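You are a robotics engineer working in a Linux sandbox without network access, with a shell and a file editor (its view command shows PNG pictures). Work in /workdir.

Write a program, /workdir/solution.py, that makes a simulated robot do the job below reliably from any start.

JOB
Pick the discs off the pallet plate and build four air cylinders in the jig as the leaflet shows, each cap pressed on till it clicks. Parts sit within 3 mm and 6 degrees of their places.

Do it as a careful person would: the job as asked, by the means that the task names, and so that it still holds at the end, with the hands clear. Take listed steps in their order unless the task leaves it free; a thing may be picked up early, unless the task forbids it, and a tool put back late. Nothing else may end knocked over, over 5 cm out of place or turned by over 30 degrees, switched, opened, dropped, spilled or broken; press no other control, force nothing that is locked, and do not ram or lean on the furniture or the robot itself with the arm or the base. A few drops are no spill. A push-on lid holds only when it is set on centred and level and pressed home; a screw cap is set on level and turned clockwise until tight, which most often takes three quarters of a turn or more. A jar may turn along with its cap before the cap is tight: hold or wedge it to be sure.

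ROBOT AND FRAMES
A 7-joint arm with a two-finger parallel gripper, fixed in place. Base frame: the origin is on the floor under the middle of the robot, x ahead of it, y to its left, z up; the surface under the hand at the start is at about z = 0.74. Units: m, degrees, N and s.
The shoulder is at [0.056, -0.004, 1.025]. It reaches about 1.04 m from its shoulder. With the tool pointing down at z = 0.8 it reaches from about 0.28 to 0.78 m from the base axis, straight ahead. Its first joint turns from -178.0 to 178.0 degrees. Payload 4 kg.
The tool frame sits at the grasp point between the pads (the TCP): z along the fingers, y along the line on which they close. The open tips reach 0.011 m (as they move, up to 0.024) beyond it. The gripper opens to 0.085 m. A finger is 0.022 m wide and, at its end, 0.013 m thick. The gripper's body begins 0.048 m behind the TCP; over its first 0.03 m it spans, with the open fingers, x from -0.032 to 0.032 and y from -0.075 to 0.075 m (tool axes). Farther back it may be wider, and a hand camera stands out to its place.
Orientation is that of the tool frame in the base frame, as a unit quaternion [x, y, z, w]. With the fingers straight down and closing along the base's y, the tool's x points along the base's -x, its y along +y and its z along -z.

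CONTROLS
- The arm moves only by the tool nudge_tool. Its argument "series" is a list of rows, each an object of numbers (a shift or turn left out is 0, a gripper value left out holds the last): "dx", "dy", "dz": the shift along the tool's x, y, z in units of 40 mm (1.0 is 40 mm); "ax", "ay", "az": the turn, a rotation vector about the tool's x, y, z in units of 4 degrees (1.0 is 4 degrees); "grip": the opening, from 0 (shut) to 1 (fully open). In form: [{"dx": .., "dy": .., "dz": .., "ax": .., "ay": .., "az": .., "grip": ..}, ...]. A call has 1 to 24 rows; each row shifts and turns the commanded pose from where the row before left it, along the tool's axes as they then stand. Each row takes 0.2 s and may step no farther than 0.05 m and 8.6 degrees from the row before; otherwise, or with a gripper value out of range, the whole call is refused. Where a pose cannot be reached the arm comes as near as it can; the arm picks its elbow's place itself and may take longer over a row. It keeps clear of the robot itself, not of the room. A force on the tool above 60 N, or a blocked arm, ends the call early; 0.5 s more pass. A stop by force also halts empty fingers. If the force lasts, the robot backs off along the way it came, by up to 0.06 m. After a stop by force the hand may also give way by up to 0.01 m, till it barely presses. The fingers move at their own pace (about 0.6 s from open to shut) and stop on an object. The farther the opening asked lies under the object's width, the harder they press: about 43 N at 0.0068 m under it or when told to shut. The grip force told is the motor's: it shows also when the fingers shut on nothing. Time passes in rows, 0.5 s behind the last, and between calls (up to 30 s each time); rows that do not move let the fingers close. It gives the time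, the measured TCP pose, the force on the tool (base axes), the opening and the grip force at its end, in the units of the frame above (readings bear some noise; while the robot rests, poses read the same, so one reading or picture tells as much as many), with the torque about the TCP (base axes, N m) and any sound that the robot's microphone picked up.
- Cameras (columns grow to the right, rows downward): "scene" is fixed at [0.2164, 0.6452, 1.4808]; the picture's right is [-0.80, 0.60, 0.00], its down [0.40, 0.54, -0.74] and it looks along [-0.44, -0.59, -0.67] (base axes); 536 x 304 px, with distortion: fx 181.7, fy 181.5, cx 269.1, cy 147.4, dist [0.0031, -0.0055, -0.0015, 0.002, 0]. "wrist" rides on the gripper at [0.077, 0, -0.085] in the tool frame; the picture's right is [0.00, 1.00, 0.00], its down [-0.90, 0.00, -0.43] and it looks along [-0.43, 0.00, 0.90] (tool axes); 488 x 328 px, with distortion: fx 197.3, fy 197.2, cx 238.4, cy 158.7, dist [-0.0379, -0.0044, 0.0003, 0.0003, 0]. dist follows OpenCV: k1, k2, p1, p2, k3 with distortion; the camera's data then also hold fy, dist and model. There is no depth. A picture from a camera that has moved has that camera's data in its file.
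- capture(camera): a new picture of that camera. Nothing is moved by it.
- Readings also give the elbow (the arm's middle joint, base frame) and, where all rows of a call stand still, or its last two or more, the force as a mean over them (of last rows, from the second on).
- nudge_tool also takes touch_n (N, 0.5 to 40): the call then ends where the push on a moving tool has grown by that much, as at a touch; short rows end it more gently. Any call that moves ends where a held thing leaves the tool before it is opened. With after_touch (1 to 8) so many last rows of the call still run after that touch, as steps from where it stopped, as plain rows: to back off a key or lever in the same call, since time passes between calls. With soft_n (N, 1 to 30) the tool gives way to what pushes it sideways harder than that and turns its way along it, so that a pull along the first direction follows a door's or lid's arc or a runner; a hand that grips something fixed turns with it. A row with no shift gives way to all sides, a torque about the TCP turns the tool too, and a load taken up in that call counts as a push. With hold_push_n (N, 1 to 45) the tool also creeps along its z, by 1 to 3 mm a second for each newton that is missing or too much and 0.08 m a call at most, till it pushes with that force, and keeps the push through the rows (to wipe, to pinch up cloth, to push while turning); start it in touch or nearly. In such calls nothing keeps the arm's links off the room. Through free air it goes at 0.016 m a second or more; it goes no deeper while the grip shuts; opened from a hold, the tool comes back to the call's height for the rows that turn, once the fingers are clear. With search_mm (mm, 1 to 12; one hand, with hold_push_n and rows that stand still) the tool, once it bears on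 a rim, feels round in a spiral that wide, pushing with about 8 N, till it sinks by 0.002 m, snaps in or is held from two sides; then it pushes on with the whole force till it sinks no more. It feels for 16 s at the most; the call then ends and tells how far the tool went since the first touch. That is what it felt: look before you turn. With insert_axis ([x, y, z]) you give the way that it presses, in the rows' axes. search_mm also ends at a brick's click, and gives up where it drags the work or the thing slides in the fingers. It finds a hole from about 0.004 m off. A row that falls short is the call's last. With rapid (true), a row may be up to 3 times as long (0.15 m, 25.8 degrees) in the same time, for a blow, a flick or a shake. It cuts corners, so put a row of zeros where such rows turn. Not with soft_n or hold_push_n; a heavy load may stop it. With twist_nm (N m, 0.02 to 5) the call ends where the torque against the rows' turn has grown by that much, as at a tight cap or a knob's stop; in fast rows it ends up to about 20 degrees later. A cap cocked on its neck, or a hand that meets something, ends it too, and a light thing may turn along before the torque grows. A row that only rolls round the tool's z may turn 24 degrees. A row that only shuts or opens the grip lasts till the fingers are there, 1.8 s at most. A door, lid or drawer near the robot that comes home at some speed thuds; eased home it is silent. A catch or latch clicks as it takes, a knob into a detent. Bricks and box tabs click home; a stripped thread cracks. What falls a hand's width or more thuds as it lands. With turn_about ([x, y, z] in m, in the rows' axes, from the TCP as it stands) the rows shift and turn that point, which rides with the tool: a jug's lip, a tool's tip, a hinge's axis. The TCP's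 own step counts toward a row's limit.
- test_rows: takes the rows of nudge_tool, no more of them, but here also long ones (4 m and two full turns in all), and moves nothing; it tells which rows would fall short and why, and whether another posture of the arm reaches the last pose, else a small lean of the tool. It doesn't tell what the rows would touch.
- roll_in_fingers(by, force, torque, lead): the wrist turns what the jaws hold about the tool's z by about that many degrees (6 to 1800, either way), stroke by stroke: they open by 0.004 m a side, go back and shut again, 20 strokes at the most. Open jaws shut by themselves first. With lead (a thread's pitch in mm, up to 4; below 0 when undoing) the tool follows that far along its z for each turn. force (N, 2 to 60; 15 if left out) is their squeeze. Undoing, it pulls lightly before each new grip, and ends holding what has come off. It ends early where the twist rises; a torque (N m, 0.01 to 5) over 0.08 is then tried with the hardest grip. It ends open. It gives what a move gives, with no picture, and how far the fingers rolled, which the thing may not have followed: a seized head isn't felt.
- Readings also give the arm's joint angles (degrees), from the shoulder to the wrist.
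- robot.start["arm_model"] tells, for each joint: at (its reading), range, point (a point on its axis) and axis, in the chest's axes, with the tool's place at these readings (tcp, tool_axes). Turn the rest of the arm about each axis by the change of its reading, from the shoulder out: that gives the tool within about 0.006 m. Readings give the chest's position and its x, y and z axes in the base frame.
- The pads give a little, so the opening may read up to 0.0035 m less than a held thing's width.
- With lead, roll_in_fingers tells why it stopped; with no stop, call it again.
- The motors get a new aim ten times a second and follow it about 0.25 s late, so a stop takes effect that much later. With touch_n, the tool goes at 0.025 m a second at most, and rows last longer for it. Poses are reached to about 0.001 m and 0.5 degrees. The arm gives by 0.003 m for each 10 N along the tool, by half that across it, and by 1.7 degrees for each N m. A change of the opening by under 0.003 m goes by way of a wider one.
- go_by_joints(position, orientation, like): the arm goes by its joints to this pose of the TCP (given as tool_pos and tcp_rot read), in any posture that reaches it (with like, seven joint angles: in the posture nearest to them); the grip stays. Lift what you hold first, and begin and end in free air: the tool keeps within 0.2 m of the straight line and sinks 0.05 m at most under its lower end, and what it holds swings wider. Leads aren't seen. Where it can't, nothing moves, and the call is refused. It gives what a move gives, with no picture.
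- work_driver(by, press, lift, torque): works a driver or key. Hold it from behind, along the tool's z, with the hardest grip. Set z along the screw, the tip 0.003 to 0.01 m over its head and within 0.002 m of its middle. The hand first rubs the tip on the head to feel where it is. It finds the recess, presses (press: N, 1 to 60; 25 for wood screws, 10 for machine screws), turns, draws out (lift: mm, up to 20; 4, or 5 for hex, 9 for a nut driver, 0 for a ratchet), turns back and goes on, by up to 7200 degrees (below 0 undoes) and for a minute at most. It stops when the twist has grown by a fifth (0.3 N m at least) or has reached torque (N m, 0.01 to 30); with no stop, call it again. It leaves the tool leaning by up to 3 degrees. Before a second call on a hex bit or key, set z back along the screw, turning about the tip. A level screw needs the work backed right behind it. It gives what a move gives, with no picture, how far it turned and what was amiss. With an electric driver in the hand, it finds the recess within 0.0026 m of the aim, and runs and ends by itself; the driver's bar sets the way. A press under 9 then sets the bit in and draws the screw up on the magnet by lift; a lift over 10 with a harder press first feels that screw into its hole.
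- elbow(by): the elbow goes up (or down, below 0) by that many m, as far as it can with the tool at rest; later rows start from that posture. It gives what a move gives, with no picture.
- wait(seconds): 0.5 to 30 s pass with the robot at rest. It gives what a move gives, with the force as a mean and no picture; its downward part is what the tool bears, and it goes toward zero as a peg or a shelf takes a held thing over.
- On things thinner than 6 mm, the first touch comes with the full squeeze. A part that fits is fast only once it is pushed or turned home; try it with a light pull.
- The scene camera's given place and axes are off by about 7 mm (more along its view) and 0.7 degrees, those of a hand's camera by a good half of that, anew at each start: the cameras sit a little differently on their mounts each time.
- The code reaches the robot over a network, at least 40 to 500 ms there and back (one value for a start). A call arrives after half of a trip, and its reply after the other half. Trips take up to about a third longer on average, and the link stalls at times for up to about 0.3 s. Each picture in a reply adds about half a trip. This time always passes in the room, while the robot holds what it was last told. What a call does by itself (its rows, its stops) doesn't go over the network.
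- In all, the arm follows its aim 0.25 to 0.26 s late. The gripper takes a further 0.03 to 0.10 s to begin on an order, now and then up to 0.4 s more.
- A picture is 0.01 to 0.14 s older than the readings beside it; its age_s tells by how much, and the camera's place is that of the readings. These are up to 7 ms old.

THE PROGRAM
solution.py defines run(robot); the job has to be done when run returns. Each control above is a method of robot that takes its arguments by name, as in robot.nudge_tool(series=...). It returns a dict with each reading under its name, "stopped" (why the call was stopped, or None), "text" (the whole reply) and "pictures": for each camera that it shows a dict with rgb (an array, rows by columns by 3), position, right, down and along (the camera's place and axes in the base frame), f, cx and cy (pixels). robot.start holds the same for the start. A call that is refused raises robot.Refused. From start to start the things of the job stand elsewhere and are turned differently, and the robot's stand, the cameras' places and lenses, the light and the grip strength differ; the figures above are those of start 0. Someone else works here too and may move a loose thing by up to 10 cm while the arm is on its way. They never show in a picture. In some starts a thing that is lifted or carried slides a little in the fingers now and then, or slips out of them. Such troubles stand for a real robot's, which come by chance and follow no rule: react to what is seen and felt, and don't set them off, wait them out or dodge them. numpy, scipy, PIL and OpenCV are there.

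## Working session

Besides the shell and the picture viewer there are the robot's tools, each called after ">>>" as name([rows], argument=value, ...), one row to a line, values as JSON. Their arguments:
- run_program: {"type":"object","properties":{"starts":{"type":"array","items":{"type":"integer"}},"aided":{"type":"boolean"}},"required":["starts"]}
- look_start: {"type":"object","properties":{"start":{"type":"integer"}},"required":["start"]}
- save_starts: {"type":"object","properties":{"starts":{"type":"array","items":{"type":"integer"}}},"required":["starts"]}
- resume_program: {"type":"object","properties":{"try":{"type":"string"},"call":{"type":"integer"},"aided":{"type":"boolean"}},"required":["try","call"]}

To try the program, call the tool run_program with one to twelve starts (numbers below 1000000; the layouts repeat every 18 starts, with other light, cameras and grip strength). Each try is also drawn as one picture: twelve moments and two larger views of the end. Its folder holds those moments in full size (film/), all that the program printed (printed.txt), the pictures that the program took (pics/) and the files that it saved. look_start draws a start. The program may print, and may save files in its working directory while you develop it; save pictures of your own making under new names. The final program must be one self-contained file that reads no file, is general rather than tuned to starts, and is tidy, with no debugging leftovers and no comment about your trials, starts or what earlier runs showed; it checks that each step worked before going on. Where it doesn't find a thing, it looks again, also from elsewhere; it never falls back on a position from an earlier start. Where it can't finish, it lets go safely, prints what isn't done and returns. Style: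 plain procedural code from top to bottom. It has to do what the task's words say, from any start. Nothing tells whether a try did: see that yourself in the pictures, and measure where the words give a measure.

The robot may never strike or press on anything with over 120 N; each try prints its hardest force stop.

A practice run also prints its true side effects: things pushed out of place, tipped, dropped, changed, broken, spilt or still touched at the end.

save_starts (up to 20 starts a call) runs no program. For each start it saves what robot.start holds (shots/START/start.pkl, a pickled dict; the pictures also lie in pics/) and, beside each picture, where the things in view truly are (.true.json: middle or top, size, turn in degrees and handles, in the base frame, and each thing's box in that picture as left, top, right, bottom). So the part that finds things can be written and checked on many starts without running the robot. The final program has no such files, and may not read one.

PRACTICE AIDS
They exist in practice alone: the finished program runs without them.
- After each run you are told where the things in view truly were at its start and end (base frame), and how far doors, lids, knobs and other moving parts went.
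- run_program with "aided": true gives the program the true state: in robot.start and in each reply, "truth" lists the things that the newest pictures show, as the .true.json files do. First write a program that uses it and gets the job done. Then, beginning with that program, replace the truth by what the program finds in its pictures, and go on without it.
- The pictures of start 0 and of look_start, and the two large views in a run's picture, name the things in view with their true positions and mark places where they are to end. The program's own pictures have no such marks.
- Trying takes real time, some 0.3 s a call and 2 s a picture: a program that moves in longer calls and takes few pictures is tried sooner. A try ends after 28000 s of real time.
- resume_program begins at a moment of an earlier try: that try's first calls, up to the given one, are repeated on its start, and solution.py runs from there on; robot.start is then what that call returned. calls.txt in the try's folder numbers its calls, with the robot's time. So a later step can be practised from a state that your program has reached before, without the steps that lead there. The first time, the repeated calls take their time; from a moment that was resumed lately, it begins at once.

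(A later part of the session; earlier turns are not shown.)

```bash
cd /workdir && cat dev/p1.py dev/p2.py
```

```text
"""Build four air cylinders in the jig: discs, then pistons, then springs, then caps.

The hand camera finds the fixtures and the parts by fitting their shapes to pictures from several sides. Each part
is looked at again just before it is picked up and is lowered by touch. The jig is checked after every step.
Lengths are in m, angles in degrees. A part's pose is its centre and its axis, a fixture's is (x, y, yaw).
"""
from contextlib import suppress

import cv2
import numpy as np
from scipy.optimize import least_squares
from scipy.spatial.transform import Rotation

# The leaflet's cylinders 1 to 4, each from the bottom up.
CYLINDERS = [[('disc', 'red'), ('piston', 'black'), ('spring', 'silver'), ('cap', 'blue')],
             [('short disc', 'black'), ('piston', 'silver'), ('spring', 'silver'), ('cap', 'blue')],
             [('disc', 'silver'), ('piston', 'silver'), ('spring', 'silver'), ('cap', 'blue')],
             [('disc', 'red'), ('piston', 'black'), ('spring', 'silver'), ('cap', 'blue')]]
STEPS = {'disc': 0, 'short disc': 0, 'piston': 1, 'spring': 2, 'cap': 3}

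# Each part as drums (radius, from and to above its foot), and its bore (radius, mouth above its foot).
SHAPES = {'disc': [(0.02, 0, 0.025)], 'short disc': [(0.02, 0, 0.022)],
          'piston': [(0.0145, 0, 0.006), (0.0048, 0.006, 0.031)], 'spring': [(0.0075, 0, 0.011)],
          'cap': [(0.0145, 0, 0.004), (0.02, 0.004, 0.008)]}
BORES = {'disc': (0.015, 0.025), 'short disc': (0.015, 0.022), 'spring': (0.0057, 0.011), 'cap': (0.0055, 0.008)}

# Heights of the bench, of the jig and of a cylinder in it.
TABLE, JIG_TOP, POCKET_FLOOR, BORE_FLOOR, ROD_TOP = 0.74, 0.762, 0.756, 0.761, 0.792

UP = np.array([0.0, 0.0, 1.0])
RING = np.array([(np.cos(a), np.sin(a), 0) for a in np.radians(np.arange(0, 360, 15))])
SHOULDER = np.array([0.06, 0.0, 1.025])
UPPER_ARM, FOREARM, HAND = 0.421, 0.314, 0.31
FULL_OPENING = 0.085
HOME = np.array([0.48, -0.05, 1.05])
HOME_JOINTS = [0, 15, 0, 85, 0, 80, -90]

arm = {}    # the hand's state and the camera's calibration
world = {}  # the fixtures, maps and parts as last seen
rng = np.random.default_rng(0)


class Trouble(Exception):
    """A step went otherwise than planned."""


# ---------------------------------------------------------------- geometry

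def unit(v):
    return v / np.maximum(np.linalg.norm(v, axis=-1, keepdims=True), 1e-12)


def dot(a, b):
    return np.einsum('...i,...i->...', a, b)


def wrap(degrees):
    return (degrees + 180) % 360 - 180


def angle_between(a, b):
    return np.degrees(np.arccos(np.clip(dot(a, b), -1, 1)))


def ramp(value, low, high):
    return np.clip((value - low) / (high - low), 0, 1)


def grid(*values):
    """All combinations of the values, one per row."""
    return np.stack(np.meshgrid(*values, indexing='ij'), -1).reshape(-1, len(values)).astype(float)


def level_grid(centre, half, cell):
    """A level square of points."""
    steps = np.arange(-round(half / cell), round(half / cell) + 1) * cell
    return centre + grid(steps, steps, [0]).reshape(len(steps), len(steps), 3)


def slab(x0, x1, y0, y1, z, step=0.002):
    """Points on a level rectangle."""
    return grid(np.linspace(x0, x1, int((x1 - x0) / step) + 2), np.linspace(y0, y1, int((y1 - y0) / step) + 2), [z])


def drum(radius, low, high):
    """Points on the surface of an upright cylinder."""
    turn = np.radians(np.arange(0, 360, 5))
    r, z = np.vstack([grid(np.linspace(0, radius, 12), [low, high]), grid([radius], np.linspace(low, high, 14))]).T
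    return np.stack(np.broadcast_arrays(np.outer(r, np.cos(turn)), np.outer(r, np.sin(turn)), z[:, None]), -1).reshape(-1, 3)


def outline(x0, x1, y0, y1, z, offsets):
    """Points round a level rectangle, so far outside of its edges."""
    along = np.linspace(0.12, 0.88, 5)
    return np.vstack([np.vstack([grid([x0 - d, x1 + d], y0 + (y1 - y0) * along, [z]),
                                 grid(x0 + (x1 - x0) * along, [y0 - d, y1 + d], [z])]) for d in offsets])


def placed(points, poses):
    """Points of a fixture in the base frame, for poses (x, y, yaw)."""
    x, y, yaw = np.asarray(poses, float).T[..., None]
    u, v, z = np.asarray(points, float).T
    c, s = np.cos(np.radians(yaw)), np.sin(np.radians(yaw))
    return np.stack([x + c * u - s * v, y + s * u + c * v, z + 0 * x], -1)


def frame(axis):
    """A rotation that turns z into the axis and leaves x level."""
    side = unit(np.cross(UP, axis)) if np.hypot(*axis[:2]) > 1e-6 else np.array([1.0, 0.0, 0.0])
    return np.column_stack([side, np.cross(axis, side), axis])


def height(shape):
    return SHAPES[shape][-1][2]


def surface(part):
    """Points on a part, where it is."""
    points = np.vstack([drum(*piece) for piece in SHAPES[part['shape']]]) - height(part['shape']) / 2 * UP
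    return part['pose'][:3] + points @ frame(part['pose'][3:]).T


def evolve(score, seeds, spread, rounds=14, size=200):
    """Improve the best seeds by ever smaller random changes; gives the best one and its score."""
    seeds = np.array(seeds, float)
    values = np.concatenate([score(seeds[k:k + 1000]) for k in range(0, len(seeds), 1000)])
    for k in range(rounds):
        best = np.argsort(-values)[:size // 8]
        base, plus, minus = seeds[best[rng.integers(len(best), size=(3, size))]]
        trials = base + 0.5 * (plus - minus) + rng.normal(size=base.shape) * spread * 0.75 ** k
        seeds, values = np.vstack([seeds[best], trials]), np.r_[values[best], score(trials)]
    return seeds[values.argmax()], values.max()


# ---------------------------------------------------------------- arm and gripper

def tool_rotation(yaw, lean=0.0):
    """Fingers down and closing level, the camera toward yaw; a positive lean lifts the camera."""
    yaw, lean = np.radians(np.broadcast_arrays(yaw, lean))
    x = np.stack([np.cos(yaw) * np.cos(lean), np.sin(yaw) * np.cos(lean), np.sin(lean)], -1)
    y = np.stack([np.sin(yaw), -np.cos(yaw), 0 * yaw], -1)
    return np.stack([x, y, np.cross(x, y)], -1)


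def tip_depth(opening):
    """How far the fingertips reach beyond the TCP."""
    return np.sqrt(0.057 ** 2 - (opening / 2 - 0.006) ** 2) - 0.0327


def hand_blocks(opening):
    """The hand as boxes in tool axes: two pads, two links, body, camera and wrist."""
    side, tip = opening / 2, tip_depth(opening)
    blocks = [[(-0.011, 0.011), (sign * side, sign * (side + 0.013)), (tip - 0.04, tip)] for sign in (-1, 1)]
    blocks += [[(-0.019, 0.019), (sign * (side + 0.002), sign * (side + 0.028)), (-0.06, tip - 0.04)]
               for sign in (-1, 1)]
    return blocks + [[(-0.035, 0.035), (-0.075, 0.075), (-0.08, -0.052)],
                     [(0.03, 0.1), (-0.05, 0.05), (-0.13, -0.075)],
                     [(-0.048, 0.048), (-0.048, 0.048), (-0.35, -0.08)]]


def strain(pos, rot):
    """How awkward a pose is for the arm: 0 when easy, 1 and more when out of its range."""
    along = rot[..., 2]
    wrist = pos - HAND * along - SHOULDER
    span = np.linalg.norm(wrist, axis=-1)
    outward = unit(wrist * [1, 1, 0])
    corner = (span ** 2 + FOREARM ** 2 - UPPER_ARM ** 2) / (2 * span * FOREARM)
    slope = np.arcsin(wrist[..., 2] / span) - np.arccos(np.clip(corner, -1, 1))
    forearm = outward * np.cos(slope)[..., None] + UP * np.sin(slope)[..., None]
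    hinge = np.cross(UP, outward)
    droop = 90 - angle_between(along, np.cross(hinge, forearm))
    bend, roll = angle_between(forearm, along), angle_between(hinge, -rot[..., 1])
    return np.max([0 * span, (span - 0.64) / 0.08, (0.30 - span) / 0.052, (bend - 95) / 15,
                   (roll - 115) / 45, (30 - droop) / 25], 0)


def path(pos0, rot0, pos1, rot1, step=0.04):
    """Poses along a straight line; the tool turns the way round that the last joint allows."""
    flip = Rotation.from_rotvec([np.pi, 0, 0])
    ends = []
    for pos, rot in ((pos0, rot0), (pos1, rot1)):
        swing = unit(np.cross(-UP, rot[:, 2])) * angle_between(-UP, rot[:, 2])
        side = Rotation.from_rotvec(-swing, degrees=True).apply(rot[:, 0])
        bearing = np.degrees(np.arctan2(pos[1], pos[0] - SHOULDER[0]))
        yaw = bearing + wrap(np.degrees(np.arctan2(side[1], side[0])) - bearing)
        ends.append(np.r_[pos, swing, yaw])
    change = ends[1] - ends[0]
    turn = np.linalg.norm(change[3:6]) + abs(change[6])
    count = int(np.ceil(max(np.linalg.norm(change[:3]) / step, turn / 8.2, 1)))
    poses = np.linspace(ends[0], ends[1], count + 1)
    rots = (Rotation.from_rotvec(poses[:, 3:6], degrees=True)
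            * Rotation.from_rotvec(poses[:, 6:] * UP, degrees=True) * flip)
    return poses[:, :3], rots.as_matrix()


def note(reply):
    """Keep the readings of a reply."""
    arm['pos'] = np.array(reply['tool_pos'], float)
    arm['rot'] = Rotation.from_quat(reply['tcp_rot']).as_matrix()
    arm['opening'] = reply['grip_width']
    arm['joints'] = np.array(reply['joint angles'])
    arm['clicks'] += sum(line.startswith('heard') and 'snap' in line for line in reply['text'].split('\n'))
    return reply


def act(robot, control, **arguments):
    try:
        return note(getattr(robot, control)(**arguments))
    except robot.Refused as refusal:
        raise Trouble(str(refusal)) from refusal


def move(robot, pos, rot=None, step=0.04, touch=None):
    """Go straight to a pose; with touch (N), stop at a contact and return whether there was one."""
    start, pos = arm['aim'], np.array(pos, float)
    rot = arm['aim_rot'] if rot is None else rot
    points, rots = path(start, arm['aim_rot'], pos, rot, step)
    shifts = np.einsum('nji,nj->ni', rots[:-1], np.diff(points, axis=0)) / 0.04
    turns = Rotation.from_matrix(rots[:-1].transpose(0, 2, 1) @ rots[1:]).as_rotvec(degrees=True) / 4
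    rows = [dict(zip(('dx', 'dy', 'dz', 'ax', 'ay', 'az'), row)) for row in np.c_[shifts, turns].tolist()]
    options = {'touch_n': touch} if touch else {}
    for first in range(0, len(rows), 24):
        stopped = act(robot, 'nudge_tool', series=rows[first:first + 24], **options)['stopped']
        if stopped:
            break
    if stopped and touch and 'as much as was asked' in stopped:
        way = unit(pos - start)
        arm['aim'], arm['aim_rot'] = start + way * dot(arm['pos'] - start, way), rot
        return True
    if stopped or np.linalg.norm(arm['pos'] - pos) > 0.008 or np.abs(arm['rot'] - rot).max() > 0.06:
        arm['aim'], arm['aim_rot'] = arm['pos'], arm['rot']
        raise Trouble(stopped or 'the arm fell short of its aim')
    arm['aim'], arm['aim_rot'] = pos + 0.15 * np.clip(arm['pos'] - pos, -0.002, 0.002), rot
    return False


def grip(robot, opening):
    act(robot, 'nudge_tool', series=[{'grip': float(np.clip(opening / FULL_OPENING, 0, 1))}])


def go_home(robot):
    """Go by the joints to a high pose with the elbow up, which also fixes the commanded pose."""
    rot = tool_rotation(-90)
    act(robot, 'go_by_joints', position=HOME.tolist(), orientation=Rotation.from_matrix(rot).as_quat().tolist(),
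        like=HOME_JOINTS)
    arm['aim'], arm['aim_rot'] = HOME, rot


# ---------------------------------------------------------------- fixtures, each in its own frame

def sloped(points):
    """Points lifted onto the leaning leaflet."""
    return points + points[:, :1] * LEAFLET_SLOPE * UP


# Rectangles are (x0, x1, y0, y1, z). A look lists points, a colour class and whether it is wanted there.
BENCH = (-0.2, 0.42, -0.55, 0.55, TABLE)
JIG_BASE = (-0.0905, 0.08, -0.0875, 0.0875, 0.756)
STRIPE = (-0.09, -0.08, -0.0595, 0.0595, 0.7565)
POCKETS, POCKET_RADIUS = grid([-0.038, 0.038], [0.038, -0.038], [JIG_TOP]), 0.022
JIG_MARKS = np.vstack([POCKETS + [-0.028, 0.027, 0], grid([-0.085], STRIPE[2:4], STRIPE[4:])])
JIG_LOOK = [(outline(*STRIPE, [-0.0007, -0.0015, -0.004]), 'yellow', 1),
            (outline(*STRIPE, [0.0007, 0.0015, 0.004]), 'yellow', -1),
            (outline(*JIG_BASE, [-0.005, -0.02, -0.04]), 'green', -1),
            (outline(*JIG_BASE, [0.012, 0.03]), 'green', 1),
            (np.vstack([pocket + POCKET_RADIUS * RING for pocket in POCKETS]), 'edge', 1)]

TRAY = (-0.1, 0.1, -0.11, 0.11, 0.748)
PEGS = np.vstack([np.c_[grid([x], [-0.078, -0.026, 0.026, 0.078], TRAY[4:]), [size] * 4]
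                  for x, size in ((0.001, (0.0048, 0.006)), (0.064, (0.009, 0.011)), (0.064, (0.005, 0.016)))])
TRAY_LABELS = [(x - 0.005, x + 0.005, -0.026, 0.026) for x in (-0.088, -0.021, 0.032)]
TRAY_SCREWS = [(x - 0.004, x + 0.004, y - 0.004, y + 0.004) for x in (-0.093, 0.093) for y in (-0.103, 0.103)]
TRAY_LOOK = [(outline(*TRAY, [-0.001, -0.003, -0.008, -0.03, -0.06]), 'cream', 1),
             (outline(*TRAY, [-0.001, -0.002]), 'green', -1),
             (outline(*TRAY, [0.001, 0.002, 0.008, 0.025]), 'green', 1)]

PALLET = (-0.0575, 0.0575, -0.0925, 0.0925, 0.789)
NESTS = grid([-0.031, 0.031], [-0.063, 0.063], [0.786])
PALLET_LOOK = [(outline(*PALLET, [-0.002, -0.008, -0.03]), 'green', -1),
               (outline(*PALLET, [0.002, 0.008, 0.03]), 'green', 1),
               (outline(*PALLET, [-0.005]), 'cream', -1),
               *[(np.vstack([nest + z * UP + radius * RING for nest in NESTS[:2] for z in (0.005, 0.024)]), 'red', 1)
                 for radius in (0.014, 0.019)]]

LEAFLET_SLOPE, LEAFLET_HALF, LEAFLET_DEPTH, LEAFLET_TOP = 1.88, 0.21, 0.2, 1.005
LEAFLET_EDGE = np.linspace(-0.19, 0.19, 9)
LEAFLET_LOOK = [(sloped(np.vstack([grid([0.001, 0.003], LEAFLET_EDGE, [TABLE]),
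                                   grid([0.003, 0.01, 0.02, 0.04, 0.06], [-0.207, 0.207], [TABLE])])), 'green', -1),
                (grid([-0.003, -0.012], LEAFLET_EDGE, [TABLE]), 'green', 1),
                (grid([-0.003, 0.005], [-0.235, -0.22, -0.214, 0.214, 0.22, 0.235], [TABLE]), 'green', 1),
                (sloped(grid([0.002, 0.03, 0.06, 0.09], [-0.205, -0.07, 0.07, 0.205], [TABLE])), 'pale', 1)]


# ---------------------------------------------------------------- hand camera

MAT_COLOUR = np.array([-0.23, 0.0, -0.16], np.float32)


def camera_axes(picture):
    return Rotation.from_matrix(np.column_stack([picture[k] for k in ('right', 'down', 'along')])).as_matrix()


def set_up_camera(start):
    """Take the camera's nominal mount from the start's readings."""
    picture = start['pictures']['wrist']
    axes = camera_axes(picture)
    arm['mount_pos'] = axes.T @ (picture['position'] - arm['pos'])
    arm['mount_rot'] = arm['rot'].T @ axes
    arm['mount_error'] = np.zeros(6)


def capture(robot):
    act(robot, 'wait', seconds=0.5)
    picture = robot.capture(camera='wrist')['pictures']['wrist']
    return {**make_view(picture, arm['pos'], arm['opening']), 'stand': (arm['aim'], arm['aim_rot'])}


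def colour_cast(tone):
    """How far the green mat's colour in a picture is from its plain colour."""
    red, green, blue = tone.transpose(2, 0, 1)
    mat = (2 * green - red - blue > 0.24) & (np.abs(red - blue) < 0.3) & (green > 4.2)
    return np.median((tone - green[..., None])[mat], 0) - MAT_COLOUR if mat.sum() > 2000 else 0


def make_view(picture, pos, opening):
    """A picture with its camera's data, its colour classes and the part that the fingers leave free."""
    axes = camera_axes(picture)
    tone = np.log(cv2.GaussianBlur(picture['rgb'].astype(np.float32), (0, 0), 0.6) + 12)
    if 'cast' not in arm:
        arm['cast'] = colour_cast(tone)
    tone -= arm['cast']
    view = {'axes': axes, 'pos': pos + axes @ arm['mount_pos'], 'source': (picture, pos, opening),
            'lens': np.r_[[picture[k] for k in ('f', 'fy', 'cx', 'cy')], picture['dist']].tolist(),
            'tone': tone, 'shade': np.exp(tone) / 255}
    red, green, blue = tone.transpose(2, 0, 1)
    view['green'] = ramp(green - red, 0.1, 0.17) * ramp(green - blue, 0.03, 0.1)
    view['cream'] = ramp(green - blue, 0.06, 0.11) * ramp(np.abs(green - red), 0.15, 0.08) * ramp(green, 4.5, 4.9)
    if 'tray' in world:
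        view['cream'] *= covered(view, [placed(slab(*TRAY, 0.01), world['tray'])])
    view['pale'] = ramp(green - red, 0.17, 0.1) * ramp(red, 4.5, 4.9)
    view['yellow'] = ramp(np.minimum(red, green) - blue, 0.35, 0.7)
    view['blue'] = ramp(blue - red, 0.15, 0.45)
    view['red'] = ramp(red - green, 0.2, 0.5)
    view['black'] = ramp(tone.max(2), 4.6, 4.2)
    view['plain'] = np.zeros_like(red)
    slopes = [cv2.Sobel(view['shade'], -1, *order, scale=1 / 8) for order in ((1, 0), (0, 1))]
    view['edge'] = np.tanh(np.sqrt(np.square(slopes).sum((0, 3))) / 0.08)
    view['odd'] = oddness(view, picture['rgb'])
    free = np.ones(red.shape, np.uint8)
    for block in hand_blocks(opening)[:4] + [[(-0.02, 0.02), (-0.075, 0.075), (-0.08, -0.048)]]:
        corners = project(view, pos + grid(*block) @ arm['mount_rot'] @ axes.T)
        cv2.fillConvexPoly(free, cv2.convexHull(np.clip(corners, -3000, 3000).astype(np.int32)), 0)
    view['free'] = cv2.erode(free, np.ones((9, 9)), borderValue=0).astype(np.float32)
    return view


def oddness(view, rgb):
    """Where a view may show a silver or black part: grey but no glare, finely patterned, or dark on a label."""
    grey = 1 - np.max([view[name] for name in ('green', 'cream', 'blue', 'red')], 0)
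    brightness = view['tone'][..., 1].copy()
    pattern = np.sqrt(np.abs(cv2.cornerMinEigenVal(brightness, 5)))
    odd = np.maximum(grey * ramp(rgb.max(2).astype(np.float32), 252, 240), ramp(pattern, 0.02, 0.06))
    if 'tray' in world:
        labels = covered(view, [placed(slab(*label, TRAY[4]), world['tray']) for label in TRAY_LABELS]) > 0
        plain = brightness[view['cream'] > 0.5]
        blurred = np.log(255 * cv2.GaussianBlur(view['shade'][..., 1], (0, 0), 1.5))
        odd[labels] = ramp(blurred - (np.median(plain) if len(plain) else 5.5), -0.25, -0.55)[labels]
    return odd.astype(np.float32)


def eye(view):
    """The camera's place and axes, with the error of its mount taken out."""
    error = arm['mount_error']
    return view['pos'] + view['axes'] @ error[:3], view['axes'] @ Rotation.from_rotvec(error[3:]).as_matrix()


def project(view, points):
    pos, axes = eye(view)
    fx, fy, cx, cy, k1, k2, p1, p2, k3 = view['lens']
    local = (points - pos.astype(points.dtype)) @ axes.astype(points.dtype)
    depth = np.maximum(local[..., 2], 1e-4)
    x, y = local[..., 0] / depth, local[..., 1] / depth
    r = np.minimum(x * x + y * y, 3.0)
    gain = 1 + r * (k1 + r * (k2 + r * k3))
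    return np.stack([fx * (x * gain + 2 * p1 * x * y + p2 * (r + 2 * x * x)) + cx,
                     fy * (y * gain + 2 * p2 * x * y + p1 * (r + 2 * y * y)) + cy], -1)


def sample(image, pixels):
    """The image's values at a table of pixel places; 0 outside of it."""
    return cv2.remap(image, np.clip(pixels, -9, 9999).astype(np.float32), None, cv2.INTER_LINEAR)


def covered(view, solids):
    """The part of a view that convex solids, given by their points, cover."""
    mask = np.zeros(view['tone'].shape[:2], np.float32)
    size = np.array(mask.shape[::-1])
    for points in solids:
        pixels = project(view, points)
        pixels = pixels[(np.abs(pixels - size / 2) < 0.7 * size).all(1)]
        if len(pixels) > 2:
            cv2.fillConvexPoly(mask, cv2.convexHull(np.rint(pixels).astype(np.int32)), 1)
    return cv2.dilate(mask, np.ones((3, 3)))


# ---------------------------------------------------------------- finding the fixtures

def find_fixture(views, marks, region):
    """The pose (x, y, yaw) at which the marks (points, colour, wanted or not) fit best, and how well."""
    def score(poses):
        total = 0
        for points, colour, sign in marks:
            votes, seen = 0, 0
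            for view in views:
                pixels = project(view, placed(points, poses))
                free = sample(view['free'], pixels)
                votes, seen = votes + free * (2 * sample(view[colour], pixels) - 1), seen + free
            total = total + sign * (votes / (seen + 0.2)).mean(1)
        return total / len(marks)

    count = int(np.clip(np.prod(np.ptp(region, axis=0)[:2]) * 15000, 500, 8000))
    return evolve(score, rng.uniform(*region, (count, 3)), [0.01, 0.01, 4], 16)


def track_mark(view, reference, point):
    """The pixel at which a view shows what the reference shows at a point of the jig, or None."""
    cell, reach = 0.00025, 12
    patches = []
    for source, half in ((view, 0.005 + reach * cell), (reference, 0.005)):
        pixels = project(source, level_grid(point, half, cell))
        if sample(source['free'], pixels).mean() < 0.9:
            return None
        red, _, blue = sample(source['tone'], pixels).transpose(2, 0, 1)
        patches.append(red - blue if point[2] < JIG_TOP - 0.003 else red.copy())
    match = cv2.matchTemplate(*patches, cv2.TM_CCOEFF_NORMED)
    peak = np.array(np.unravel_index(match.argmax(), match.shape))
    if match.max() < 0.65 or np.abs(peak - reach).max() == reach:
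        return None
    lines = match[peak[0] - 1:peak[0] + 2, peak[1]], match[peak[0], peak[1] - 1:peak[1] + 2]
    fine = [(c - a) / (4 * b - 2 * a - 2 * c) for a, b, c in lines]
    return project(view, point + np.r_[peak + fine - reach, 0] * cell)


def adjust_mount(sightings, marks):
    """Fit the camera's mount and the marks' places to sightings (view, mark's number, pixel)."""
    def misfit(x):
        arm['mount_error'], points = x[:6], x[6:].reshape(-1, 3)
        return np.concatenate([project(view, points[k]) - pixel for view, k, pixel in sightings]
                              + [x[:3] / 0.02, x[3:6] / 0.03, (points - JIG_MARKS)[:, 2] / 0.002])

    fit = least_squares(misfit, np.r_[arm['mount_error'], marks.ravel()], loss='soft_l1', f_scale=0.3, x_scale='jac')
    arm['mount_error'] = fit.x[:6]
    return fit.x[6:].reshape(-1, 3), np.median(np.abs(fit.fun[:2 * len(sightings)]))


def calibrate(views):
    """Find the error of the camera's mount at which all views agree on the jig; tells whether they do."""
    for reach in (0.02, 0.008):
        near = world['jig'] + np.outer([-1, 1], [reach, reach, 3])
        poses = [find_fixture([view], JIG_LOOK, near)[0] for view in views]
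        sightings = [(view, k, pixel) for view, pose in zip(views, poses)
                     for k, pixel in enumerate(project(view, placed(JIG_MARKS, pose)))]
        marks, _ = adjust_mount(sightings, placed(JIG_MARKS, world['jig']))
        world['jig'] = find_fixture(views, JIG_LOOK, near)[0]
    for _ in range(2):
        sightings = []
        for k, mark in enumerate(marks):
            tracks = [[(view, k, track_mark(view, reference, mark)) for view in views] for reference in views]
            sightings += max(([s for s in track if s[2] is not None] for track in tracks), key=len)
        if len(sightings) < 3 * len(marks):
            return False
        marks, misfit = adjust_mount(sightings, marks)
    arm['dbg'] = marks, len(sightings), misfit  #D
    return misfit < 0.25
```

```bash
cd /workdir && cat dev/p3.py dev/p4.py
```

```text
# ---------------------------------------------------------------- height maps and travel

MAP_CORNER, MAP_SHAPE, MAP_CELL = np.array([0.0, -0.9]), (1300, 1700), 0.001


def cells(points):
    index = np.rint((points[..., :2] - MAP_CORNER) / MAP_CELL).astype(int)
    return np.clip(index[..., 0], 0, MAP_SHAPE[0] - 1), np.clip(index[..., 1], 0, MAP_SHAPE[1] - 1)


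def widened(heights, margin):
    size = 2 * round(margin / MAP_CELL) + 1
    return cv2.dilate(heights, cv2.getStructuringElement(cv2.MORPH_ELLIPSE if size < 16 else cv2.MORPH_RECT, (size, size)))


def painted(heights, points):
    heights = heights.copy()
    np.maximum.at(heights, cells(points), points[:, 2].astype(np.float32))
    return heights


def map_fixtures():
    """Height maps of the bench with the fixtures found so far, and the fixtures as convex pieces."""
    pieces = {'jig': [slab(*JIG_BASE), slab(-0.076, 0.076, -0.076, 0.076, JIG_TOP)],
              'tray': [slab(*TRAY)] + [drum(radius, 0, tall) + (x, y, z) for x, y, z, radius, tall in PEGS]
              + [slab(*screw, TRAY[4]) for screw in TRAY_SCREWS],
              'pallet': [slab(*PALLET), slab(-0.05, 0.05, -0.115, 0.115, 0.748)],
              'leaflet': [np.minimum(sloped(slab(0, LEAFLET_DEPTH, -LEAFLET_HALF, LEAFLET_HALF, TABLE + 0.01)), LEAFLET_TOP)]}
    pieces = {name: [placed(piece, world[name]) for piece in group] for name, group in pieces.items() if name in world}
    limits = [slab(BENCH[1] if 'leaflet' in world else 0.16, 0.6, -0.7, 0.7, LEAFLET_TOP),
              slab(BENCH[0], BENCH[1], -0.85, BENCH[2] - 0.05, 0.8)]
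    if 'pallet' not in world:
        limits.append(slab(-0.06, 0.14, 0.13, 0.38, 0.815))
    plates = pieces['jig'] + pieces.get('tray', [])[:1] + pieces.get('pallet', [])
    everything = sum(pieces.values(), [placed(np.vstack(limits), world['jig'])])
    for name, group in (('floor', plates), ('ground', everything)):
        heights = painted(np.full(MAP_SHAPE, TABLE, np.float32), np.vstack(group))
        world[name] = cv2.morphologyEx(heights, cv2.MORPH_CLOSE, np.ones((3, 3)))
    for pocket in placed(POCKETS, world['jig']):
        hollow = level_grid(pocket, POCKET_RADIUS, MAP_CELL / 2)
        world['floor'][cells(hollow[np.linalg.norm(hollow - pocket, axis=-1) < POCKET_RADIUS])] = JIG_BASE[4]
    world['pieces'] = {name: [footed(piece) for piece in group[name == 'tray':]] for name, group in pieces.items()}


def footed(points):
    """A few of a piece's points, and the same ones down on what it stands on."""
    rim = points[cv2.convexHull(points[:, :2].astype(np.float32), returnPoints=False)[:, 0]]
    points = np.vstack([rim, points[::1 + len(points) // 500]])
    foot = TRAY[4] if np.ptp(points[:, :2], axis=0).max() < 0.08 else TABLE
    return np.vstack([points, points * [1, 1, 0] + foot * UP])


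def hand_points(opening):
    """Points on the pads and points on the rest of the hand, in tool axes."""
    groups = []
    for block, step in zip(hand_blocks(opening), [(0.006, 0.007, 0.014)] * 2 + [(0.014, 0.014, 0.03)] * 4 + [(0.05,) * 3]):
        groups.append(grid(*[np.linspace(a, b, int(np.ceil(abs(b - a) / s)) + 1) for (a, b), s in zip(block, step)]))
    return np.vstack(groups[:2]), np.vstack(groups[2:])


def headroom(heights, points, pos, rot):
    """For each pose, how far the tool's points could sink before they meet the map."""
    spots = pos[:, None] + points @ rot.transpose(0, 2, 1)
    return (spots[..., 2] - heights[cells(spots)]).min(1)


def obstacles(without=None):
    points = [surface(part) for part in world['parts'] if part is not without]
    return painted(world['ground'], np.vstack(points)) if points else world['ground']


def travel(robot, pos, rot, load=None):
    """Go to a pose by the lowest way that keeps the hand and its load clear."""
    heights = widened(obstacles(load), 0.012)
    points = np.vstack(hand_points(arm['opening']))
    if load:
        points = np.vstack([points, surface({**load, 'pose': load['in_hand']})[::17]])
    start, start_rot = arm['aim'], arm['aim_rot']
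    spots, rots = path(start, start_rot, pos, rot, 0.01)
    effort = strain(spots, rots)
    bearable = max(effort[0], effort[-1], 0.7) + 0.05
    if abs(arm['joints'][2]) > 35:
        act(robot, 'elbow', by=0.3)
    if headroom(heights, points, spots, rots).min() > 0.015 and effort.max() < bearable:
        move(robot, pos, rot)
        return
    halfway = rots[len(rots) // 2]
    upright = tool_rotation(np.degrees(np.arctan2(halfway[0, 1], -halfway[1, 1])))
    routes = []
    inward = min(start[0], pos[0], world['jig'][0] + 0.04)
    for via in ((start + pos) / 2, np.r_[inward, start[1:]], np.r_[inward, pos[1:]]):
        for via_rot in (halfway, upright, rot, start_rot):
            legs = [path(start, start_rot, via, via_rot, 0.01), path(via, via_rot, pos, rot, 0.01)]
            way, turns = (np.concatenate(pieces) for pieces in zip(*legs))
            level = (way[:, 2] - headroom(heights, points, way, turns)).max() + 0.012
            way[:, 2] = np.maximum(way[:, 2], level)
            cost = level + 0.0005 * len(way) + 2 * max(strain(way, turns).max() - bearable, 0)
            routes.append((cost, level, via, via_rot))
    _, level, via, via_rot = min(routes, key=lambda route: route[0])
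    for spot, turn in ((start, start_rot), (via, via_rot), (pos, rot)):
        spot = np.r_[spot[:2], max(spot[2], level)]
        if np.abs(spot - arm['aim']).max() > 0.002 or np.abs(turn - arm['aim_rot']).max() > 0.01:
            move(robot, spot, turn)
    if level > pos[2] or np.abs(pos - arm['aim']).max() > 0.001:
        move(robot, pos, rot)


def look(robot, target, distance, earlier=(), yaw=None):
    """Take a picture of a point from a free pose, at an angle to the earlier views."""
    options = grid(np.arange(-180, 180, 15), [-15, 0, 15, 30, 45, 60], [0, 0.3], [1, 1.25, 1.6])
    yaws, leans, offsets, stretch = options.T
    rot = tool_rotation(yaws, leans)
    sight = unit(np.stack([0 * offsets, -offsets, 1 + 0 * offsets], -1))
    toward = np.einsum('nij,nj->ni', rot @ arm['mount_rot'], sight)
    eyes = target - toward * (distance * stretch)[:, None]
    pos = eyes - rot @ (arm['mount_rot'] @ arm['mount_pos'])
    heights = obstacles()
    rays = target - toward[:, None] * np.linspace(0.035, distance, 40)[:, None]
    now = np.degrees(np.arctan2(arm['aim_rot'][1, 0], arm['aim_rot'][0, 0]))
    cost = (2 * strain(pos, rot) + 10 * (strain(pos, rot) > 0.8) + 2 * (stretch - 1) + np.abs(leans) / 90 + offsets / 2
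            + np.abs(angle_between(-toward, UP) - 28) / 40
            + (np.abs(yaws - now) / 400 if yaw is None else np.abs(wrap(yaws - yaw)) / 45)
            + 5 * (rays[..., 2] < heights[cells(rays)]).any(1)
            + 100 * (headroom(widened(heights, 0.015), np.vstack(hand_points(arm['opening'])), pos, rot) < 0.016))
    for view in earlier:
        cost += 2 * ramp(angle_between(toward, unit(target - view['pos'])), 48, 0)
    best = cost.argmin()
    if cost[best] >= 10:
        raise Trouble('no place to look from')
    travel(robot, pos[best], rot[best])
    return capture(robot)


# ---------------------------------------------------------------- fitting parts to pictures

# The slope of a part's axis when it lies on its side.
LYING = {'disc': 0, 'short disc': 0, 'piston': -0.38}


def edge_table(shape):
    """Samples of a shape's edges as rows: radius, height, angle, which face (0 for a flank), length, is a bore."""
    drums, rows = SHAPES[shape], []
    rims = [(radius, z, face, 0) for radius, low, high in drums for z, face in ((low, -1), (high, 1))
            if not any(other[0] > radius and z in other[1:] for other in drums)]
    if shape in BORES:
        rims.append((*BORES[shape], 1, 1))
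    if shape in ('spring', 'cap'):
        rims.append((BORES[shape][0], 0, -1, 1))
    for radius, z, face, bore in rims:
        count = 32 if radius > 0.01 else 16
        rows += [(radius, z, 2 * np.pi * (k + 0.5) / count, face, 2 * np.pi * radius / count, bore) for k in range(count)]
    for radius, low, high in drums:
        count = int(np.ceil((high - low) / 0.003))
        rows += [(radius, low + (k + 0.5) * (high - low) / count, side, 0, (high - low) / count, 0)
                 for side in (-1, 1) for k in range(count)]
    return np.array(rows).T


EDGES = {shape: edge_table(shape).astype(np.float32) for shape in SHAPES}


def contour(shape, poses, origin, step):
    """A shape's edges as seen from a place: points just inside and outside, visible lengths, which are outline."""
    radius, z, angle, face, length, bore = EDGES[shape]
    middle = height(shape) / 2
    axis, to_eye = unit(poses[:, 3:]), origin - poses[:, :3]
    front = unit(to_eye - dot(to_eye, axis)[:, None] * axis)
    basis = np.stack([front, np.cross(axis, front), axis], 1).astype(np.float32)
    span, rise = (dot(to_eye, way)[:, None].astype(np.float32) for way in (front, axis))
    flank, above = face == 0, rise + middle - z
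    angle = np.where(flank, angle * np.arccos(radius / np.maximum(span, radius)), angle)
    cos, sin = np.cos(angle), np.sin(angle)
    lean = span * cos - radius
    wall, lid = (lean > 0) & (bore == 0), face * above > 0
    seen = np.where(flank, span > radius, wall | lid)
    for other, low, high in SHAPES[shape]:
        t = (np.clip(z, low, high) - z) / (above + 1e-9)
        seen &= (t <= 0) | (np.hypot((1 - t) * radius * cos + t * span, (1 - t) * radius * sin) > other)
    size = np.where(flank, span, np.hypot(above, lean)) + 1e-9
    sign = np.sign(above - face * lean)
    outward, upward = np.where(flank, 1, sign * above / size), np.where(flank, 0, -sign * lean / size)
    inside, outside = (np.stack([(radius + d * outward) * cos, (radius + d * outward) * sin, z - middle + d * upward], -1)
                       @ basis + poses[:, None, :3].astype(np.float32) for d in (-step, step))
    return inside, outside, seen * length * size / np.hypot(span, rise), (flank | (wall != lid)) & (bore == 0)


def likeness(shape, cue, poses, views, width):
    """How well the views show a part's edges, and its colour inside of them, at each pose."""
    total, weight = 0, 1e-9
    for view in views:
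        origin = eye(view)[0]
        step = float(width * np.linalg.norm(poses[0, :3] - origin) / view['lens'][0])
        inside, outside, lengths, outer = contour(shape, poses, origin, step)
        inside, outside = project(view, inside), project(view, outside)
        inner, around = sample(view['shade'], inside), sample(view['shade'], outside)
        contrast = np.sqrt(dot(inner - around, inner - around))
        value = (contrast / (contrast + 0.04 + 0.09 * (inner + around)[..., 1]) - 0.25
                 + 0.5 * outer * (sample(view[cue], inside) - sample(view[cue], outside)))
        free = sample(view['free'], outside)
        total, weight = total + (lengths * free * value).sum(1), weight + max(free.mean(), 0.3)
    return total / weight / (4 * np.pi * max(SHAPES[shape])[0])


def depth_below(shape, axes):
    """How far a part's lowest point lies under its centre, for each direction of its axis."""
    drums, upward = SHAPES[shape], unit(axes)[..., 2]
    return np.max([radius * np.sqrt(1 - upward ** 2 + 1e-12) - (z - drums[-1][2] / 2) * upward
                   for radius, low, high in drums for z in (low, high)], 0)


def fit_place(shape, cue, views, near, floor, reach, axis=UP):
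    """The best pose of a part that rests on a floor with its axis as given, and its likeness."""
    def poses(spots):
        return np.c_[spots, np.tile(np.r_[floor + depth_below(shape, axis), axis], (len(spots), 1))]

    steps = np.linspace(-reach, reach, 2 * int(reach / 0.0015) + 1)
    seeds = near[:2] + grid(steps, steps)
    spot = seeds[likeness(shape, cue, poses(seeds), views, 1.5).argmax()]
    spot, value = evolve(lambda x: likeness(shape, cue, poses(x), views, 0.8),
                         spot + rng.normal(0, 0.001, (40, 2)), 0.0005, 6, 40)
    return poses(spot[None])[0], value


def fit_leaning(shape, cue, views, near, reach, floors):
    """The best pose of a part that rests in any attitude on one of the floors, and its likeness."""
    def score(poses, width):
        gaps = poses[:, 2] - depth_below(shape, poses[:, 3:]) - np.array(floors)[:, None]
        return (likeness(shape, cue, poses, views, width) + 20 * np.minimum(gaps.max(0), 0)
                - 20 * np.minimum(np.abs(gaps).min(0), 0.003) - 0.02 * (poses[:, 5] < -0.5))

    axes = unit(rng.normal(size=(1500, 3)) + UP * rng.choice([0, 2, 6], (1500, 1)))
    if shape in LYING:
        axes[:500] = unit(unit(axes[:500] * [1, 1, 0]) + LYING[shape] * UP)
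    seeds = np.c_[near[:2] + rng.normal(0, reach / 1.6, (1500, 2)), rng.choice(floors, 1500) + depth_below(shape, axes), axes]
    spread = np.repeat([0.0015, 0.15], 3)
    pose, _ = evolve(lambda x: score(x, 1.6), seeds, spread, 8, 200)
    centre, axis = pose[:3], unit(pose[3:])
    guesses = [np.r_[centre, axis]]
    if shape not in ('piston', 'spring'):
        guesses.append(np.r_[centre + 0.004 * (shape == 'cap') * axis, -axis])
    pose, value = max((evolve(lambda x: score(x, 0.8), guess + rng.normal(size=(160, 6)) * spread / 2, spread / 4, 12, 80)
                       for guess in guesses), key=lambda fit: fit[1])
    return np.r_[pose[:3], unit(pose[3:])], value


def best_views(views, point, count=4):
    """The nearest of the views in which nothing hides a point."""
    ranked = []
    for view in views:
        ray = np.linspace(point + 0.02 * UP, view['pos'], 60)
        free = sample(view['free'], project(view, (point + 0.012 * RING)[None])).mean()
        over_floor, over_ground = (ray[:, 2] > world[name][cells(ray)] for name in ('floor', 'ground'))
        if free > 0.7 and over_floor.all() and over_ground[8:].all():
            ranked.append((np.linalg.norm(point - view['pos']) / free, len(ranked), view))
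    return [view for _, _, view in sorted(ranked)[:count]]


def coil_axis(views, centre):
    """The direction of a spring's axis, from the stripes that its coils show in the views."""
    axes, misfit = unit(rng.normal(size=(4000, 3))), 0
    patch = level_grid(np.zeros(3), 0.007, 0.00035)
    weight = np.exp(-dot(patch, patch) / 0.004 ** 2)
    for view in views:
        plane = frame(unit(centre - eye(view)[0]))
        detail = np.log(view['source'][0]['rgb'][..., 1].astype(np.float32) + 12)
        detail -= cv2.GaussianBlur(detail, (0, 0), 1.0)
        pixels = project(view, centre + patch @ plane.T).astype(np.float32)
        down, across = np.gradient(cv2.remap(detail, pixels, None, cv2.INTER_CUBIC))
        slope = down + 1j * across
        slope /= np.abs(slope) + 0.3 * np.abs(slope).mean() + 1e-9
        stripes = (weight * slope ** 2).sum() / ((weight * np.abs(slope) ** 2).sum() + 1e-9)
        misfit = misfit + np.abs(stripes - 0.7 * (axes @ plane @ [1, 1j, 0]) ** 2) ** 2
    return axes[misfit.argmin()]


def fit_part(shape, cue, views, near, reach):
    """A part of that shape near a point: upright, unless another attitude fits clearly better."""
    floors = np.unique(world['floor'][cells(near + np.vstack([0.022 * RING, 0.008 * RING]))]).astype(float)

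    def resting(axis):
        return max((fit_place(shape, cue, views, near, floor, reach, axis) for floor in floors), key=lambda fit: fit[1])

    pose, value = resting(UP)
    if shape not in ('piston', 'spring'):
        pose, value = max((pose, value), resting(-UP), key=lambda fit: fit[1])
    other, better = fit_leaning(shape, cue, views, near, reach, floors)
    least_tilt = 3
    if shape == 'spring':
        other[3:] *= np.sign(other[5])
        least_tilt, coils = 15, coil_axis(views, pose[:3])
        if abs(coils[2]) < 0.55:
            (pose, value), better = resting(unit(coils * [1, 1, 0])), 0
    if better > value + (0.04 if angle_between(other[3:], pose[3:]) > least_tilt else 0.1):
        pose, value = other, better
    return {'shape': shape, 'pose': pose, 'likeness': value}


def stains(views, cue, solids, region, radius, level):
    """Places at a level over the bench at which the views agree on a colour that the solids don't explain."""
    (x0, y0), (x1, y1) = region
    xs, ys = np.arange(x0, x1, 0.002), np.arange(y0, y1, 0.002)
    points = grid(xs, ys, [0]).reshape(len(xs), len(ys), 3)
    points[..., 2] = world['floor'][cells(points)] + level
    votes, seen, most = 0, 0, 1e-6
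    for view in views:
        pixels = project(view, points.astype(np.float32))
        weight = np.linalg.norm(points - view['pos'], axis=-1) ** -3
        mask = weight * sample(view['free'] * (1 - covered(view, solids)), pixels)
        votes, seen = votes + mask * sample(view[cue], pixels), seen + mask
        most = most + weight * sample(view['free'], pixels)
    votes, seen = (cv2.GaussianBlur(layer / most, (0, 0), radius / 0.004) for layer in (votes, seen))
    share = votes / (seen + 0.1) * on_bench(points)
    size = 2 * int(radius / 0.002) + 1
    peaks = (share > 0.3) & (share == cv2.dilate(share, np.ones((size, size))))
    order = np.argsort(-share[peaks])
    return zip(points[peaks][order], share[peaks][order])


def on_bench(points, margin=0.012):
    x, y, yaw = world['jig']
    local = (points - [x, y, 0]) @ Rotation.from_rotvec(yaw * UP, degrees=True).as_matrix()
    return ((local[..., :2] > np.add(BENCH[0:3:2], margin)) & (local[..., :2] < np.subtract(BENCH[1:4:2], margin))).all(-1)
```

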